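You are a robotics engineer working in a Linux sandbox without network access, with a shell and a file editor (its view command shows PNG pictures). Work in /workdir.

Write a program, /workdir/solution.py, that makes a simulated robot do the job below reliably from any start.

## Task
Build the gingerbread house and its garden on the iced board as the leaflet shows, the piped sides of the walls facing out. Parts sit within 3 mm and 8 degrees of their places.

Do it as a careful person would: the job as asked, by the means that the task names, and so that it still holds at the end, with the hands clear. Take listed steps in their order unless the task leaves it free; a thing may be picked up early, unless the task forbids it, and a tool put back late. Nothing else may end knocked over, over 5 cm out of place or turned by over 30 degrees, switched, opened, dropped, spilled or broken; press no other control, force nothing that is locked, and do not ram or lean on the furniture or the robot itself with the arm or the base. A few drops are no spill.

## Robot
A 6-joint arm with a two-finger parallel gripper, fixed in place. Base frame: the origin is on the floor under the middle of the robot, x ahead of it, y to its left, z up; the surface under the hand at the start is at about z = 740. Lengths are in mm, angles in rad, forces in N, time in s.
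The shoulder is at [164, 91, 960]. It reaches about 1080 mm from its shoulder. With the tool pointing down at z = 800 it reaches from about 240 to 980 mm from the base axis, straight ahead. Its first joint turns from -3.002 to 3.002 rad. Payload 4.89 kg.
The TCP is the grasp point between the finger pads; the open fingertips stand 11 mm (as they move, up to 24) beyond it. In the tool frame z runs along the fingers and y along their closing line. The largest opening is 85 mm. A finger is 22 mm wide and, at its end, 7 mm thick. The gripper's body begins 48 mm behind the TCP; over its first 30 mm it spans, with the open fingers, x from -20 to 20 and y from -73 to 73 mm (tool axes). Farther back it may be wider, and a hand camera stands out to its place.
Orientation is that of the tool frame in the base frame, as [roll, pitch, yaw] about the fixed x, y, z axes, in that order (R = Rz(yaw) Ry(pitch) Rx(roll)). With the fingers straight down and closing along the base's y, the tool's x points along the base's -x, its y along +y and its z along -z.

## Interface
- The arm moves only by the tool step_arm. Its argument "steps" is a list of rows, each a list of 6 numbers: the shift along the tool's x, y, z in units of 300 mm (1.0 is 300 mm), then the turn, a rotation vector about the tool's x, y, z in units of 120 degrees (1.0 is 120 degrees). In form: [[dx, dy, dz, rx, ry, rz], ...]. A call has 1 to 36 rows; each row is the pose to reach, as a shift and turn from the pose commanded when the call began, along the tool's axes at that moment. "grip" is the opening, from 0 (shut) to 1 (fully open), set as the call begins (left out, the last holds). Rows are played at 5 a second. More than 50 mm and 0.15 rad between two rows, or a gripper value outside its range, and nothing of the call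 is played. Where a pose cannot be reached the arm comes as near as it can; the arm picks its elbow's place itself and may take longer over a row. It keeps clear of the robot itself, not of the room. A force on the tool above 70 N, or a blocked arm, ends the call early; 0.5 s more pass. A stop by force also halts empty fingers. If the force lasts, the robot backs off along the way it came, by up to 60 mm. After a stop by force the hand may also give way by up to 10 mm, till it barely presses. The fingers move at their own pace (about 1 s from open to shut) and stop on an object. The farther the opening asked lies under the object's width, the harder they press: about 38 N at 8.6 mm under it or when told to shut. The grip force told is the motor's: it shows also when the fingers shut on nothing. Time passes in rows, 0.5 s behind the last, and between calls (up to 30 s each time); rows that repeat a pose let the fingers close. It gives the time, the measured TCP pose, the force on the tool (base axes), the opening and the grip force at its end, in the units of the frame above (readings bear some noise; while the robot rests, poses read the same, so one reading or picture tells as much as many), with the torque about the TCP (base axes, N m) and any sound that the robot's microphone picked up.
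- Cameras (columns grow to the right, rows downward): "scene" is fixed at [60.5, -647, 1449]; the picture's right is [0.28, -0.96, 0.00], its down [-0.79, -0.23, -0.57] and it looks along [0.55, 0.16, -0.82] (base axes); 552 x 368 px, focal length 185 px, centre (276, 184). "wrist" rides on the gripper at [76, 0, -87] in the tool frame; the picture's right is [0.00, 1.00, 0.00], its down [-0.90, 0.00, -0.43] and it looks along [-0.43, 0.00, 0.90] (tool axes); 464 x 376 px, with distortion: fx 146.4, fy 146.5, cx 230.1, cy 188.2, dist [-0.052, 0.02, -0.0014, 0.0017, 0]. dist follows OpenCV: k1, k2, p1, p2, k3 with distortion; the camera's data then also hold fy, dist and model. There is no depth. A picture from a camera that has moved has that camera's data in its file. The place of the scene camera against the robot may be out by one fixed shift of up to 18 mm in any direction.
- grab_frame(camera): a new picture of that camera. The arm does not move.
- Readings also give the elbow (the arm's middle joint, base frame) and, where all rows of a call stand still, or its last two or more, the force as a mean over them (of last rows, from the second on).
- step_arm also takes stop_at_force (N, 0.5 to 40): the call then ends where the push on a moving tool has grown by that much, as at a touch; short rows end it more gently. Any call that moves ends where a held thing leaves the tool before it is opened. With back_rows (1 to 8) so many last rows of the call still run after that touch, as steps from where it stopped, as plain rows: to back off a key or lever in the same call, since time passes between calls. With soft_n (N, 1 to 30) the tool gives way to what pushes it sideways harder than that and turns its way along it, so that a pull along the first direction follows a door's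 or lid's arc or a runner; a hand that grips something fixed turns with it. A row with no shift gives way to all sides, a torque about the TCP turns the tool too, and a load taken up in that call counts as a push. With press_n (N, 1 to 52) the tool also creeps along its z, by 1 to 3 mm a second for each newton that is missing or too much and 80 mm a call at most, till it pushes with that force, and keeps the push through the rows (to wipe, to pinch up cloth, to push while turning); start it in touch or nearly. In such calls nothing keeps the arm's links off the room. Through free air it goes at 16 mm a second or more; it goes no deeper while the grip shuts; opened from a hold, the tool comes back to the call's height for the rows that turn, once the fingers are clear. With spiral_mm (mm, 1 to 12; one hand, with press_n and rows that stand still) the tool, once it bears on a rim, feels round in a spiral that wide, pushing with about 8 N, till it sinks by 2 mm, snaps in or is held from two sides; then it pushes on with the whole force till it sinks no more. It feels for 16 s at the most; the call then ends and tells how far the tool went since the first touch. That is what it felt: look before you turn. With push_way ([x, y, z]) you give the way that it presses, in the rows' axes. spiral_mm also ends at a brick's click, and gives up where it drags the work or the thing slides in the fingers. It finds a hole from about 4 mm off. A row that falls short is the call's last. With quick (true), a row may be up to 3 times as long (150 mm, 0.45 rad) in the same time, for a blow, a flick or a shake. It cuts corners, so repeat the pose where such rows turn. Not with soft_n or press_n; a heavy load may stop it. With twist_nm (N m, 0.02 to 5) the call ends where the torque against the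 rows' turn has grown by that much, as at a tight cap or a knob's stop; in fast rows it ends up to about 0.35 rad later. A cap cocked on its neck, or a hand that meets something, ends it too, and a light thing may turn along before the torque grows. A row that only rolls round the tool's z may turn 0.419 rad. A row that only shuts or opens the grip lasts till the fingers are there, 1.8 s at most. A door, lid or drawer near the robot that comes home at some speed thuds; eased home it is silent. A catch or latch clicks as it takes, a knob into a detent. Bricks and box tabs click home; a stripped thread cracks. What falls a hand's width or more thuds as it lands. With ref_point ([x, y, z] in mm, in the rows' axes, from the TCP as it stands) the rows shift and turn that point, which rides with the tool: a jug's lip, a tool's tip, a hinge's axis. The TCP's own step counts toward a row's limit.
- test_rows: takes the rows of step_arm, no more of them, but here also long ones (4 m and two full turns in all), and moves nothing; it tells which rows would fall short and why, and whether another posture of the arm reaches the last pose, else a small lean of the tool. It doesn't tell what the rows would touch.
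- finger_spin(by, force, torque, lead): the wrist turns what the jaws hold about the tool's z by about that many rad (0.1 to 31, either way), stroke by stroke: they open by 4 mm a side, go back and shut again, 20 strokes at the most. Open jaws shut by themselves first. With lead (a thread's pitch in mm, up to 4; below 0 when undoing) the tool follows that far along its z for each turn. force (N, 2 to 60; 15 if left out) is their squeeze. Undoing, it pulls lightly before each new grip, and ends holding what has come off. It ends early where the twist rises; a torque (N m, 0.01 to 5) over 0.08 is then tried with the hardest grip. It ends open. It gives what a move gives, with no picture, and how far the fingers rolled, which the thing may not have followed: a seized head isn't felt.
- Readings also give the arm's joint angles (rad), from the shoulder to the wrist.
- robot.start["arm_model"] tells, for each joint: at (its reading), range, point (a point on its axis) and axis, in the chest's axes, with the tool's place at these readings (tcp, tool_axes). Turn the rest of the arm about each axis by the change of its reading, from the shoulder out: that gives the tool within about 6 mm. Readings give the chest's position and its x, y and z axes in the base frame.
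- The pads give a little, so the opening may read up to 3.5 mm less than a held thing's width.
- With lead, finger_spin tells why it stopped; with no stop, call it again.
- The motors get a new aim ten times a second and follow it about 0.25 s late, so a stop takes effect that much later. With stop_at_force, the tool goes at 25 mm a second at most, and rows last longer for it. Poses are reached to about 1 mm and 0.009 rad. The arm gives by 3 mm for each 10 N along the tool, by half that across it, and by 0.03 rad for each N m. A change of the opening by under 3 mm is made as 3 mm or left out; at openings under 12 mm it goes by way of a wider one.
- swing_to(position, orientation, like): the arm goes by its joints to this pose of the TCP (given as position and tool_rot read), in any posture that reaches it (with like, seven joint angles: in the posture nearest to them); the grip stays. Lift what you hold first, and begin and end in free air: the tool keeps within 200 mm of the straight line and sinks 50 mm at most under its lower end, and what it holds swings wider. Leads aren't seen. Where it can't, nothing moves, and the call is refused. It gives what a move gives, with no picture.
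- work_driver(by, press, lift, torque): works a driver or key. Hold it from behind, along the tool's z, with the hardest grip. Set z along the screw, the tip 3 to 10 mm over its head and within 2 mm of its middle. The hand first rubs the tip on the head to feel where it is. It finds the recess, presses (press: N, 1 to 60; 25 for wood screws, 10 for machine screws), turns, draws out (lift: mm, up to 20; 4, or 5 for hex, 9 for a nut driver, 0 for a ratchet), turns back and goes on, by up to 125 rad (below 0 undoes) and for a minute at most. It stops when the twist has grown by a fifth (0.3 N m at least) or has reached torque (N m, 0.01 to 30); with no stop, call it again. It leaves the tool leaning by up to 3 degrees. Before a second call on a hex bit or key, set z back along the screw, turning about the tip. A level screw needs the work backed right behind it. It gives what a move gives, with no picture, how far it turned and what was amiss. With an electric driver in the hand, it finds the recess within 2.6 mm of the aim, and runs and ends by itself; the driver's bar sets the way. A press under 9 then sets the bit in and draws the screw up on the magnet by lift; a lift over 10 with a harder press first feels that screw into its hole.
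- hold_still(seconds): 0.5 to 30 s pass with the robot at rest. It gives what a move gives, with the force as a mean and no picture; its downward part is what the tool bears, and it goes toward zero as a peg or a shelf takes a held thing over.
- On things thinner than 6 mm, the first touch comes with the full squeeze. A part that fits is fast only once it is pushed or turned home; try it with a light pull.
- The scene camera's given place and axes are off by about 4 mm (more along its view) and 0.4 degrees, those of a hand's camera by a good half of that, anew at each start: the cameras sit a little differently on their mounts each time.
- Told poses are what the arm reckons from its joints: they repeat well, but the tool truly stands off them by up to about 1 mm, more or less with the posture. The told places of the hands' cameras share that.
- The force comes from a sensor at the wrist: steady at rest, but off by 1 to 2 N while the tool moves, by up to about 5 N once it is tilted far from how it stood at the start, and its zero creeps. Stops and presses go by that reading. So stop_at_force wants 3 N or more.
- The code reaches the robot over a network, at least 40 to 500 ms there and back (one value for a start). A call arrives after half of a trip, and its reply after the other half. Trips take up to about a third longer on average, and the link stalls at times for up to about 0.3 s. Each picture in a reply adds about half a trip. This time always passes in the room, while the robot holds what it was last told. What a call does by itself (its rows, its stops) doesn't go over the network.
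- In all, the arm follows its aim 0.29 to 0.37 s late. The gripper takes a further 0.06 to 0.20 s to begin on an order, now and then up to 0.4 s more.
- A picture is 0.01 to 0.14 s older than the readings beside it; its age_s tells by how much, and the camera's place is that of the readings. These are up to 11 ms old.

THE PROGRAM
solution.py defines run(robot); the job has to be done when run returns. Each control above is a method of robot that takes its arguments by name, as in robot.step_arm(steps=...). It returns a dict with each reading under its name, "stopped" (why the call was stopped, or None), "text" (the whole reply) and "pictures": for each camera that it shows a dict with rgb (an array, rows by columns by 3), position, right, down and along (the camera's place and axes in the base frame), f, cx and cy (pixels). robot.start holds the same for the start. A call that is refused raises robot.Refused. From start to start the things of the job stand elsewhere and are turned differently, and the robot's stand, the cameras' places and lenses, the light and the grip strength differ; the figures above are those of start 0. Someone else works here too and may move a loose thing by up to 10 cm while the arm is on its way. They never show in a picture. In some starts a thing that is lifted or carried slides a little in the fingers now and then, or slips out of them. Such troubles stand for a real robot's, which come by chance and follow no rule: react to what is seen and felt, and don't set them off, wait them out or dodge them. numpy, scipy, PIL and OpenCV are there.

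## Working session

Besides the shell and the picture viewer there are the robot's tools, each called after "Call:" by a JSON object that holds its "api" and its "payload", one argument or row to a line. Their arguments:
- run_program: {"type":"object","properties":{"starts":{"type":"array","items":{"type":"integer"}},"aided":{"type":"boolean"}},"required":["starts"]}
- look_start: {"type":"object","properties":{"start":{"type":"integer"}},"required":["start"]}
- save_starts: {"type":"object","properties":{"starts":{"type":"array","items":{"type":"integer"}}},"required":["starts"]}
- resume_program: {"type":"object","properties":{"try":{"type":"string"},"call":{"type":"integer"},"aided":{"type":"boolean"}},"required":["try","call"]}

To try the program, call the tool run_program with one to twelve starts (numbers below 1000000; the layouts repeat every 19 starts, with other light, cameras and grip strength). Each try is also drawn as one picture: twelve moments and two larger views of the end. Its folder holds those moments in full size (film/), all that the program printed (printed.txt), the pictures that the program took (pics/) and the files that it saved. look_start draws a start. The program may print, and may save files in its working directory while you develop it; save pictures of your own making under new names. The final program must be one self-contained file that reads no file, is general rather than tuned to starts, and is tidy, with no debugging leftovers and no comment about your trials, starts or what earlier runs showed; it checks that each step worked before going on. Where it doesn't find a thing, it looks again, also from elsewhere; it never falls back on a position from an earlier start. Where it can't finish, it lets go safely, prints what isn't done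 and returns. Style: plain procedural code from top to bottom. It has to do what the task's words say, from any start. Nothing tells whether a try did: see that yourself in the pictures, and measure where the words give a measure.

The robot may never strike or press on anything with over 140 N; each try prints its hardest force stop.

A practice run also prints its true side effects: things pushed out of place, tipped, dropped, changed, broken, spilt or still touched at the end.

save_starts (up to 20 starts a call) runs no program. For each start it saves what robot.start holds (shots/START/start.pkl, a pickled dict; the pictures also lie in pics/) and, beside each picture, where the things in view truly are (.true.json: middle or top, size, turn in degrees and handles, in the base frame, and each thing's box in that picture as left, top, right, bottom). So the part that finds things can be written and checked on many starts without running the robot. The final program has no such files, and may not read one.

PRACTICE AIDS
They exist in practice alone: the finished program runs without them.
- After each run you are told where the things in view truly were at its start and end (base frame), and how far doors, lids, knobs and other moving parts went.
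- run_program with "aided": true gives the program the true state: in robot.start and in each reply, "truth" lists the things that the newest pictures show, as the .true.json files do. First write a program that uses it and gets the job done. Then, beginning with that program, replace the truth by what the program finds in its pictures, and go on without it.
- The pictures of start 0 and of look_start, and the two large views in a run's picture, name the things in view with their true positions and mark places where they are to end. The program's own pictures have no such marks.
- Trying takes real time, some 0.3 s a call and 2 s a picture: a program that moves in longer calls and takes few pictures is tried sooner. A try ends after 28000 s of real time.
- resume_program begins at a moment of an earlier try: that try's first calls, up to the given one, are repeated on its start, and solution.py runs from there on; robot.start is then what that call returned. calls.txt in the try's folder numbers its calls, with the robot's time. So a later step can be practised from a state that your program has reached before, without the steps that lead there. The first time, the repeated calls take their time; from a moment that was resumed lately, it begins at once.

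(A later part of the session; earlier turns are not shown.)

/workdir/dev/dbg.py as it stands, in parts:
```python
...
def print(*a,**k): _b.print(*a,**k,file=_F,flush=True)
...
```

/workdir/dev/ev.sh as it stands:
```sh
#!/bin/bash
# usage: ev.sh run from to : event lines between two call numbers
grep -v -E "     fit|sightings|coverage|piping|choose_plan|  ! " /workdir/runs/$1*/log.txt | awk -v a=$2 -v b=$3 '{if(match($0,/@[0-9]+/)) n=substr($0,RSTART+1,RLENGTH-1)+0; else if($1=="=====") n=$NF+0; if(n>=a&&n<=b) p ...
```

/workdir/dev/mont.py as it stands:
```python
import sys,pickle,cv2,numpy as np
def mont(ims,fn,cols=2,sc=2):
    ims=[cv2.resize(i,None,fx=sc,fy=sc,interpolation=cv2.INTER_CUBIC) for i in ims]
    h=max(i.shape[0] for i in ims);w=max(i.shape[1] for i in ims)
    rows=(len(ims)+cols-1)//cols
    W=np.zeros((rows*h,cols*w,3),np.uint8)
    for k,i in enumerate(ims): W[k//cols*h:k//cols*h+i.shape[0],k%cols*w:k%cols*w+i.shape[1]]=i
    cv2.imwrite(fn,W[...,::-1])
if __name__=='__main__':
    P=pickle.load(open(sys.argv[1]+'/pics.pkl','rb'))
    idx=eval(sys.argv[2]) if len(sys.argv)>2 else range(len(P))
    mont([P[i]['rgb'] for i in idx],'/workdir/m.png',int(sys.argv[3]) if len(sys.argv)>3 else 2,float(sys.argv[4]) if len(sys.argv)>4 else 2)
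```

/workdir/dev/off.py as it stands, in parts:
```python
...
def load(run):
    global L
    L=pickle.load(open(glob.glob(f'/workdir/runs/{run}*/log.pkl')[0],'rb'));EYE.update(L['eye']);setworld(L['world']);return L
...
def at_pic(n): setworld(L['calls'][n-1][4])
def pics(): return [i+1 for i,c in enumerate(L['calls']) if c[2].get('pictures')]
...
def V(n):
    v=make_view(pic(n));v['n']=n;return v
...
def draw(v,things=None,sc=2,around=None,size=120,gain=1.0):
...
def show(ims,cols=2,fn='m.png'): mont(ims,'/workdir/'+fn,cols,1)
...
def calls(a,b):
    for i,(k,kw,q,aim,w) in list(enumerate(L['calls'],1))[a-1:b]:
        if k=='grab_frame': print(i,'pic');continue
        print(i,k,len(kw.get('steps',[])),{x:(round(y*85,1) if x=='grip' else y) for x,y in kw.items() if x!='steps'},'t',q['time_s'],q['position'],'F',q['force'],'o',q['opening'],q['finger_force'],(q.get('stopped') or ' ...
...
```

```bash
cd /workdir && cat >> dev/off.py <<'E'
def track(word):
    """prints when the true places of the things named so change"""
    known=[]
    for i,c in enumerate(L['calls'],1):
        for t in c[2].get('truth',[]):
            if word in t['name']:
                p=np.array(t['centre'])
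                if not any(np.linalg.norm(p-k)<4 for k in known): known.append(p);print(' ',i,t['name'],p,t['yaw'],t.get('tilt'))
E
python - <<'E'
exec(open('/workdir/dev/off.py').read())
load('036_start269');track('roof');track('chimney')
E
dev/ev.sh 036_start269 480 580 | grep -v -E "seek@"
```

```text
  1 roof biscuit [ 586. -145.  764.] 99.0 0
  1 roof biscuit [  94. -540.  764.] 135.0 0
  493 roof biscuit [ 587. -145.  781.] 99.0 0
  494 roof biscuit [ 488. -466.  881.] 44.0 40
  496 roof biscuit [ 488. -466.  857.] 44.0 40
  497 roof biscuit [ 488. -466.  837.] 44.0 40
  513 roof biscuit [  94. -540.  781.] 136.0 0
  514 roof biscuit [ 387. -431.  918.] -148.0 34
  515 roof biscuit [ 356. -374.  770.] -119.0 0
  529 roof biscuit [ 356. -374.  786.] -119.0 0
  530 roof biscuit [ 436. -413.  880.] -136.0 40
  532 roof biscuit [ 436. -413.  857.] -136.0 40
  533 roof biscuit [ 436. -413.  836.] -136.0 40
  1381 roof biscuit [ 525. -545.  794.] -56.0 59
  1 biscuit chimney [ 508. -213.  771.] 49.0 0
  571 biscuit chimney [ 508. -212.  787.] 49.0 0
  572 biscuit chimney [ 462. -439.  930.] -46.0 0
  573 biscuit chimney [ 462. -439.  872.] -49.0 0
  1390 biscuit chimney [ 447. -423.  861.] 134.0 101
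 examine@480: door (374,-490,763 -165/90) None
 build@480: FAIL-door
===== roof 480
 examine@488: roof (586,-144,754 99/0.0) None
 plan@488 cost 7.5 w 66 tool (586,-144,772 -81/180) goal (483,-461,828 44/40) []
 take@492: 65 force 6.9 
 sink@497: -0.0 xy [0.2 0. ] 
 build@503: done [1.7 1.3]
===== roof 503
 examine@508: roof (93,-539,754 -44/0.0) None 
 plan@508 cost 7.6 w 66 tool (93,-539,772 -44/180) goal (440,-417,828 44/40) []
 take@512: 65 force 5.3 
 DROP-roof (432,-409,886 44/139)
 examine@524: roof (355,-374,760 61/0.0) None 
 plan@524 cost 7.5 w 66 tool (355,-374,778 61/180) goal (440,-417,828 44/40) []
 take@528: 65 force 7.5 
 sink@533: -0.5 xy [ 0.1 -0.5] 
 build@539: done [0.5 1.3]
===== ridge 539
 plan@543 cost 6.4 w 6 tool (79,-653,795 -138/165) goal (461,-439,832 -135/0.0) [17, 7]
 take@547: 5.6 force 25 
 sink@552: 0.3 xy [ 0.2 -0.1] 
 build@558: done [0.7 0.4] 
===== chimney 558
 examine@566: chimney (508,-212,771 49/0.0) None
 plan@566 cost 1.1 w 22 tool (508,-212,795 139/180) goal (461,-439,872 -45/0.0) [15, 10, 5]
 take@570: 21 force 7.5 
 DROP-chim (461,-439,947 44/179)
```

```bash
cd /workdir && python - <<'E'
exec(open('/workdir/dev/off.py').read())
load('036_start269');calls(1378,1391)
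for n in range(1340,1392):
    t=[(t['name'][:9],t['centre']) for t in L['calls'][n-1][2].get('truth',[]) if 'roof' in t['name'] or 'chim' in t['name'] or 'door' in t['name'][8:]]
    if n>1376 and n<1387: print(n,t)
ps=[n for n in pics() if 573<n<590];at_pic(ps[0])
ims=[draw(V(n),[],3,(462,-439,872),130) for n in ps[:4]]
show(ims,4)
E
sed -n '/DROP-chim/,/FAIL-chim/p' runs/036_start269/log.txt | grep -v "fit" | cut -c1-200 | head -8
```

```text
1378 step_arm 11 {'stop_at_force': 5} t 2873.9 [80.8, -650.8, 792.6] F [-0.1, -0.6, -0.9] o 15.2 0.0 
1379 step_arm 3 {'grip': 0.0} t 2875.9 [80.9, -650.8, 792.6] F [0.0, -0.6, -0.8] o 5.6 24.9 
1380 step_arm 2 {} t 2877.0 [80.8, -650.9, 808.6] F [-0.6, -0.1, -2.0] o 5.6 24.8 
1381 step_arm 20 {} t 2881.8 [419.2, -505.3, 845.1] F [-0.2, -0.5, -0.4] o 5.6 25.0 
1382 pic
1383 step_arm 7 {'stop_at_force': 5} t 2884.1 [419.1, -506.7, 820.6] F [-0.2, -0.3, -0.4] o 5.6 25.2 
1384 step_arm 10 {'stop_at_force': 4} t 2886.3 [419.2, -506.4, 805.0] F [0.3, -0.3, -1.3] o 5.6 24.8 stopped in row 8: the force on the tool changed by
1385 step_arm 5 {'stop_at_force': 4} t 2887.9 [419.3, -506.5, 798.4] F [0.4, -0.2, 0.4] o 5.6 25.5 stopped in row 5: the force on the tool changed by
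1386 step_arm 3 {'grip': 15.0} t 2889.4 [419.4, -506.6, 798.4] F [0.1, -0.3, -0.4] o 14.8 0.0 
1387 step_arm 3 {} t 2890.7 [411.9, -513.6, 837.4] F [-0.1, -0.3, -1.1] o 14.8 0.0 
1388 step_arm 10 {} t 2893.5 [521.5, -483.6, 872.8] F [-0.1, 0.1, -0.2] o 14.8 0.0 
1389 pic
1390 step_arm 9 {} t 2896.2 [444.2, -405.1, 894.0] F [-0.2, 0.5, 4.8] o 14.8 0.3 
1391 pic
1377 [('biscuit d', [91.0, -643.0, 769.0]), ('biscuit c', [462.0, -439.0, 872.0]), ('roof bisc', [489.0, -466.0, 836.0]), ('roof bisc', [436.0, -413.0, 836.0])]
1378 [('biscuit d', [91.0, -643.0, 769.0]), ('biscuit c', [462.0, -439.0, 872.0]), ('roof bisc', [489.0, -466.0, 836.0]), ('roof bisc', [436.0, -413.0, 836.0])]
1379 [('biscuit d', [91.0, -643.0, 769.0]), ('biscuit c', [462.0, -439.0, 872.0]), ('roof bisc', [489.0, -466.0, 836.0]), ('roof bisc', [436.0, -413.0, 836.0])]
1380 [('biscuit d', [91.0, -643.0, 785.0]), ('biscuit c', [462.0, -439.0, 872.0]), ('roof bisc', [489.0, -466.0, 836.0]), ('roof bisc', [436.0, -413.0, 836.0])]
1381 [('biscuit d', [428.0, -497.0, 822.0]), ('biscuit c', [463.0, -439.0, 873.0]), ('roof bisc', [525.0, -545.0, 794.0]), ('roof bisc', [436.0, -412.0, 836.0])]
1382 [('biscuit d', [428.0, -497.0, 822.0]), ('biscuit c', [463.0, -439.0, 873.0]), ('roof bisc', [525.0, -545.0, 794.0]), ('roof bisc', [436.0, -412.0, 836.0])]
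1383 [('biscuit d', [428.0, -498.0, 797.0]), ('biscuit c', [463.0, -439.0, 873.0]), ('roof bisc', [525.0, -545.0, 794.0]), ('roof bisc', [436.0, -412.0, 836.0])]
1384 [('biscuit d', [429.0, -498.0, 782.0]), ('biscuit c', [462.0, -439.0, 873.0]), ('roof bisc', [525.0, -545.0, 794.0]), ('roof bisc', [436.0, -412.0, 836.0])]
1385 [('biscuit d', [429.0, -498.0, 775.0]), ('biscuit c', [462.0, -439.0, 872.0]), ('roof bisc', [525.0, -545.0, 794.0]), ('roof bisc', [436.0, -412.0, 836.0])]
1386 [('biscuit d', [429.0, -498.0, 775.0]), ('biscuit c', [462.0, -439.0, 873.0]), ('roof bisc', [525.0, -545.0, 794.0]), ('roof bisc', [436.0, -412.0, 836.0])]
   DROP-chim (461.4,-439.6,947.4 yaw 44.3 tilt 179.9)
  sightings@578: chimney [] 
  sightings@582: chimney [] 
  sightings@586: chimney [] 
  sightings@590: chimney [] 
  sightings@594: chimney [] 
  sightings@598: chimney [] 
  sightings@602: chimney [] 
```

View /workdir/m.png

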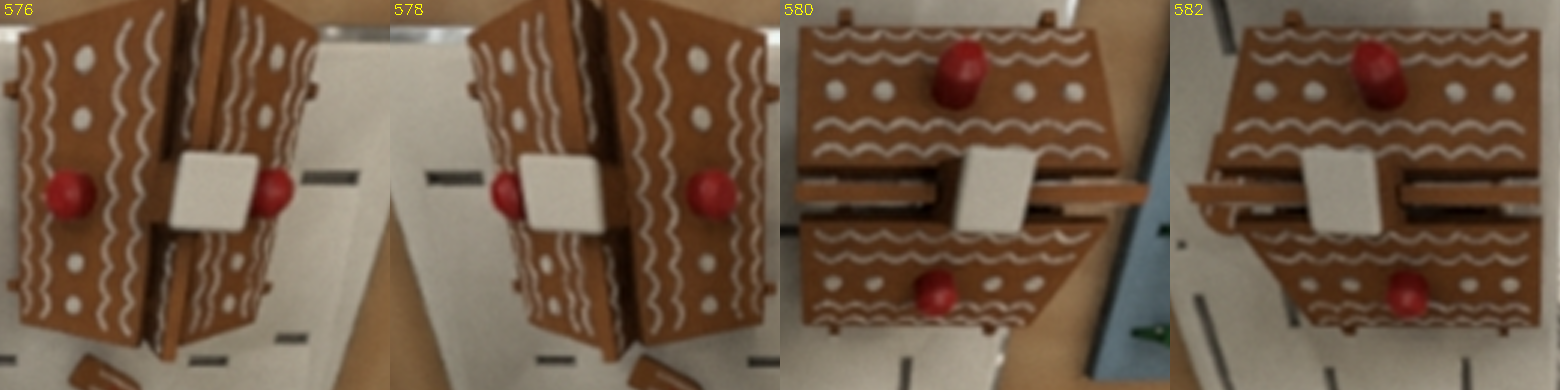

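```bash
cd /workdir && wc -l dev/src/*.py && cat dev/src/a_model.py
```

```text
  297 dev/src/a_model.py
  240 dev/src/b_vision.py
  269 dev/src/c_arm.py
  356 dev/src/d_find.py
  326 dev/src/e_plan.py
  206 dev/src/f_do.py
  139 dev/src/g_run.py
 1833 total
"""Builds the gingerbread house and its garden from the parts in the two racks.

Lengths are in mm, angles in rad, poses are 4 x 4 matrices in the base frame.
A plate's own frame lies in the middle of its foot, z up, the piped side toward -y.
That of the chimney lies in its middle, that of a lollipop in its ball.
"""
from functools import lru_cache

import cv2
import numpy as np
from scipy.ndimage import gaussian_filter1d
from scipy.spatial.transform import Rotation

X, Y, Z = np.eye(3)
DEG = np.pi / 180
TABLE = 740.0
RACK_TOP, BOARD_TOP, SLOT_DEPTH = 14.0, 20.0, 10.0
RANDOM = np.random.default_rng(1)
WORLD = []
ROOM = {'away': X, 'leaflet': 5000.0}
inv = np.linalg.inv


# ---------------------------------------------------------------- poses

def unit(v):
    return np.asarray(v, float) / np.linalg.norm(v)


def heading(angle):
    return np.array([np.cos(angle), np.sin(angle), 0.0])


def frame(position, axes):
    pose = np.eye(4)
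    pose[:3, :3], pose[:3, 3] = axes, position
    return pose


def turned(axis, angle):
    return frame((0, 0, 0), Rotation.from_rotvec(np.asarray(axis) * angle).as_matrix())


def at(x=0.0, y=0.0, z=0.0, yaw=0.0):
    return frame((x, y, z), turned(Z, yaw)[:3, :3])


def raised(pose, height):
    return at(z=height) @ pose


def nudges(steps):
    """Poses from rows of a shift and a rotation vector."""
    steps = np.atleast_2d(steps)
    poses = np.tile(np.eye(4), (len(steps), 1, 1))
    poses[:, :3, 3] = steps[:, :3]
    poses[:, :3, :3] = Rotation.from_rotvec(steps[:, 3:]).as_matrix()
    return poses


def difference(start, end):
    """Shift and rotation vector from one pose to another, in the first one's axes."""
    step = inv(start) @ end
    return np.r_[step[:3, 3], Rotation.from_matrix(step[:3, :3]).as_rotvec()]


def separation(first, second):
    """How far apart two poses are, with a turn counted as the way it makes at the rim of a large part."""
    return np.linalg.norm(difference(first, second) * (1, 1, 1, 60, 60, 60))


def yaw_of(pose):
    return np.arctan2(pose[1, 0], pose[0, 0])


def carry(pose, points):
    return np.asarray(points, float) @ pose[:3, :3].T + pose[:3, 3]


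def pointing(position, z, x):
    z = unit(z)
    x = unit(x - z * (x @ z))
    return frame(position, np.column_stack([x, np.cross(z, x), z]))


# ---------------------------------------------------------------- shapes

BROWN, RED, PINK, GREEN, BLUE, GREY, WHITE, DARK = range(8)


def solid(vertices, faces, colour, core, spacing=4.0):
    """A closed mesh, with sample points along its outer edges."""
    vertices = np.asarray(vertices, float)
    normals = np.array([unit(np.cross(vertices[f], vertices[np.roll(f, -1)]).sum(0)) for f in faces])
    owner = {(a, b): k for k, f in enumerate(faces) for a, b in zip(f, np.roll(f, -1))}
    edges = []
    for (a, b), k in owner.items():
        side, n1, n2 = vertices[b] - vertices[a], normals[k], normals[owner[b, a]]
        if a < b and np.cross(n1, n2) @ side > -1e-6:
            count = int(np.ceil(np.linalg.norm(side) / spacing))
            edges += [np.r_[vertices[a] + side * (i + 0.5) / count, side / count, n1, n2, colour, core]
                      for i in range(count)]
    return {'vertices': vertices, 'faces': faces, 'normals': normals, 'edges': np.array(edges), 'colour': colour}


def distance_map(outline):
    """A function that gives the distance of 2D points from a polygon, negative inside."""
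    corner = np.min(outline, 0) - 30
    size = np.ceil((np.max(outline, 0) + 30 - corner) * 4).astype(int)
    mask = cv2.fillPoly(np.zeros(size[::-1], np.uint8), [np.round((outline - corner) * 4).astype(np.int32)], 1)
    distances = (cv2.distanceTransform(1 - mask, cv2.DIST_L2, 5) - cv2.distanceTransform(mask, cv2.DIST_L2, 5)) / 4

    def distance(points):
        u, v = np.clip((points - corner) * 4 + 0.5, 0, size - 1).astype(int).T
        return distances[v, u]

    return distance


def prism(half, thickness, colour, core=2.0, spacing=4.0):
    """A slab from the right half of its outline, given as x, z from the foot upward."""
    outline = list(half) + [(-x, z) for x, z in half[::-1] if x > 0]
    n = len(outline)
    vertices = [(x, y, z) for y in (-thickness / 2, thickness / 2) for x, z in outline]
    faces = [list(range(n)), list(range(2 * n - 1, n - 1, -1))]
    faces += [[i, i + n, (i + 1) % n + n, (i + 1) % n] for i in range(n)]
    across = distance_map(outline)

    def distance(points):
        beyond = np.array([across(points[:, ::2]), abs(points[:, 1]) - thickness / 2])
        return np.hypot(*np.maximum(beyond, 0)) + np.minimum(beyond.max(0), 0)

    return {**solid(vertices, faces, colour, core, spacing), 'distance': distance, 'outline': np.float32(outline)}


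def block(width, depth, low, high, colour, core, spacing=4.0):
    return prism([(width / 2, low), (width / 2, high)], depth, colour, core, spacing)


def lathe(profile, colour, core, n=14):
    vertices = [heading(2 * np.pi * i / n) * r + Z * z for r, z in profile for i in range(n)]
    faces = [list(range(n - 1, -1, -1)), list(range(len(vertices) - n, len(vertices)))]
    faces += [[k + i, k + (i + 1) % n, k + (i + 1) % n + n, k + i + n]
              for k in range(0, len(vertices) - n, n) for i in range(n)]
    across = distance_map(profile + [(-r, z) for r, z in profile[::-1]])
    return {**solid(vertices, faces, colour, core),
            'distance': lambda points: across(np.c_[np.hypot(points[:, 0], points[:, 1]), points[:, 2]])}


def dark_patch(pose, width, depth, spacing):
    """Edge samples of a dark rectangle, a slot or a mark, that shows toward the z of its pose."""
    corners = carry(pose, [(a * width / 2, b * depth / 2, 0) for a, b in ((-1, -1), (1, -1), (1, 1), (-1, 1))])
    edges = solid(corners, [[0, 1, 2, 3], [3, 2, 1, 0]], DARK, min(2.0, depth / 2), spacing)['edges']
    for normals in (edges[:, 6:9], edges[:, 9:12]):
        normals[normals @ pose[:3, 2] < 0] = 0
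    return edges


def arc(radius, z, first, last, n):
    return [(radius * np.cos(a), z + radius * np.sin(a)) for a in np.linspace(first, last, n) * DEG]


GABLE = [(34.5, 0), (34.5, 28.5), (41.5, 28.5), (41.5, 0), (52, 0), (52, 32.5), (65.5, 48), (59.5, 53), (55, 47.3),
         (3.6, 90), (3.6, 79.5)]
PLATES = {
    'wall': ([(56, 0), (56, 66), (43.5, 66), (43.5, 38), (36.5, 38), (36.5, 66)], BROWN),
    'window gable': (GABLE, BROWN),
    'doorway gable': (arc(12, 27, 75, 0, 4) + [(12, 0)] + GABLE, BROWN),
    'door': ([(12, 0)] + arc(12, 38, 0, 78, 5), BROWN),
    'ridge': ([(36.5, 0), (36.5, 7), (43.5, 7), (43.5, 0), (58, 0), (58, 37), (10.5, 37), (10.5, 32)], BROWN),
    'forked tree': ([(15, 0), (15, 10), (30, 10), (21, 32), (23.5, 32), (15, 52), (17.5, 52), (9, 70), (3.5, 70),
                     (3.5, 40)], GREEN),
    'pointed tree': ([(3.5, 30), (3.5, 0), (30, 0), (21, 22), (23.5, 22), (15, 42), (17.5, 42), (0, 80)], GREEN),
    'man': ([(12, 0), (12, 10), (14.5, 15), (9, 32), (9, 38.5), (19, 40), (21, 44.5), (16, 50.5)]
            + arc(10, 57.5, -40, 78, 6), BROWN),
    'snowman': ([(10, 0)] + arc(14.5, 25, -46, 68, 7) + arc(10, 48, -50, 45, 5) + [(7, 63)], WHITE),
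    'fence': ([(40, 0), (40, 31), (34, 38), (28, 31), (28, 25), (23, 25), (23, 31), (17, 38), (11, 31), (11, 25),
               (6, 25), (6, 31), (0, 38)], BROWN),
}
SHAPES = {name: [prism(half, 6, colour)] for name, (half, colour) in PLATES.items()}
SHAPES.update({
    'roof': [block(116, 66, 0, 6, BROWN, 6), lathe([(8.7, 6), (7.5, 14), (5, 21)], RED, 5)],
    'chimney': [prism([(3.5, -7.5), (3.5, -14.5), (5.5, -17.5), (10, -17.5), (10, 13.5)], 18, BROWN, 3, 3.0),
                block(22, 20, 13.5, 17.5, WHITE, 2, 3.0)],
    'lollipop': [lathe(arc(9, 0, -78, 78, 8), PINK, 5), lathe([(2, -41), (2, -9)], WHITE, 2, 8)],
    'board': [block(300, 240, 0, BOARD_TOP, WHITE, 40, 20.0), block(320, 260, 0, 4, WHITE, 40, 400.0)],
    'grey rack': [block(260, 300, 0, RACK_TOP, GREY, 15, 12.0)],
    'blue rack': [block(260, 300, 0, RACK_TOP, BLUE, 15, 12.0)],
})
EDGES = {name: np.vstack([body['edges'] for body in bodies]) for name, bodies in SHAPES.items()}
EDGES['snowman'] = np.vstack([EDGES['snowman']] + [
    dark_patch(at(0, 3 * side, z) @ turned(X, -side * np.pi / 2), width, height, 2.0)
    for side in (1, -1) for z, width, height in ((58.6, 13, 2.4), (40.4, 13, 2.4), (31.1, 4, 4), (21.6, 4, 4))])
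CORNERS = {name: np.vstack([body['vertices'] for body in bodies]) for name, bodies in SHAPES.items()}
SKINS = {name: np.vstack([CORNERS[name], EDGES[name][:, :3]]) for name in SHAPES}
PIPED = ('wall', 'window gable', 'doorway gable')

# Where each plate stands in its rack.
SHARED_SLOTS = {'wall': (55, 55), 'fence': (65, 0), 'man': (-35, 0), 'pointed tree': (-85, 55), 'forked tree': (-85, 115)}
RACK_SLOTS = {
    'grey rack': {**SHARED_SLOTS, 'window gable': (50, 115), 'ridge': (55, -50), 'snowman': (-100, 0)},
    'blue rack': {**{name: (-x, y) for name, (x, y) in SHARED_SLOTS.items()}, 'doorway gable': (-50, 115), 'door': (100, 0)},
}

# The slots and holes of the racks and the board: x, y, length along x, length along y.
SLOTS = {rack: [(x, y, 2 * max(a for a, z in PLATES[name][0] if z == 0) + 1, 7) for name, (x, y) in places.items()]
         + [(-85 if rack == 'grey rack' else 85, -110, 5, 5)] for rack, places in RACK_SLOTS.items()}
SLOTS['board'] = [(-38, 50, 7, 113), (38, 50, 7, 113), (-110, 60, 31, 7), (110, 60, 31, 7), (19, -14, 7, 25),
                  (-75, -45, 25, 7), (62, -45, 25, 7), (112, -30, 21, 7), (-95, -100, 81, 7), (95, -100, 81, 7),
                  (-26, -100, 5, 5), (26, -100, 5, 5)]
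TOPS = {'board': BOARD_TOP, 'grey rack': RACK_TOP, 'blue rack': RACK_TOP}
SLOT_EDGES = {name: np.vstack([dark_patch(at(x, y, TOPS[name]), width, depth, 8.0) for x, y, width, depth in slots])
              for name, slots in SLOTS.items()}


def centroid(name):
    """Where a part balances, in its own frame."""
    if name not in PLATES:
        return 3 * Z if name == 'roof' else 0 * Z
    moments = cv2.moments(SHAPES[name][0]['outline'])
    return Z * moments['m01'] / moments['m00']


# ---------------------------------------------------------------- what stands where


def new_thing(name, pose, base=None):
    """Enters a thing into the world. With a base, it moves along with that rack or board."""
    thing = {'name': name, 'pose': pose, 'base': base}
    WORLD.append(thing)
    return thing


def forget(thing):
    WORLD[:] = [other for other in WORLD if other is not thing and other['base'] is not thing]


def bases():
    return [thing for thing in WORLD if thing['name'] in SLOTS]


def racks():
    return [thing for thing in WORLD if thing['name'] in RACK_SLOTS]


def in_rack(thing):
    return any(thing['base'] is rack for rack in racks())


def nearest_base(point):
    return min(bases(), key=lambda base: np.linalg.norm((base['pose'][:3, 3] - point)[:2]))


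def support_heights(points):
    """Heights of the table, rack or board under points."""
    heights = np.full(len(points), TABLE)
    for base in bases():
        top = SHAPES[base['name']][0]['vertices'].max(0)
        heights[(abs(carry(inv(base['pose']), points)[:, :2]) < top[:2]).all(1)] = TABLE + top[2]
    return heights


def ground(points):
    """Heights of the table under points, or of the leaflet that leans back from it."""
    return TABLE + np.clip(2 * (points @ ROOM['away'] - ROOM['leaflet']), 0, 290)


def corners_of(thing):
    return carry(thing['pose'], CORNERS[thing['name']])


def middle_of(thing):
    return carry(thing['pose'], centroid(thing['name']))


def riders(base):
    return [thing for thing in WORLD if thing['base'] is base]


def put(thing, pose):
    step = pose @ inv(thing['pose'])
    for rider in riders(thing):
        rider['pose'] = step @ rider['pose']
    thing['pose'] = pose


def edges_with_riders(base):
    """Edge samples of a rack or the board and of all that stands in it, in its own frame."""
    rows = [EDGES[base['name']]]
    for rider in riders(base):
        pose, edges = inv(base['pose']) @ rider['pose'], EDGES[rider['name']].copy()
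        edges[:, :12] = (edges[:, :12].reshape(-1, 3) @ pose[:3, :3].T).reshape(-1, 12)
        edges[:, :3] += pose[:3, 3]
        rows.append(edges)
    return np.vstack(rows)
```

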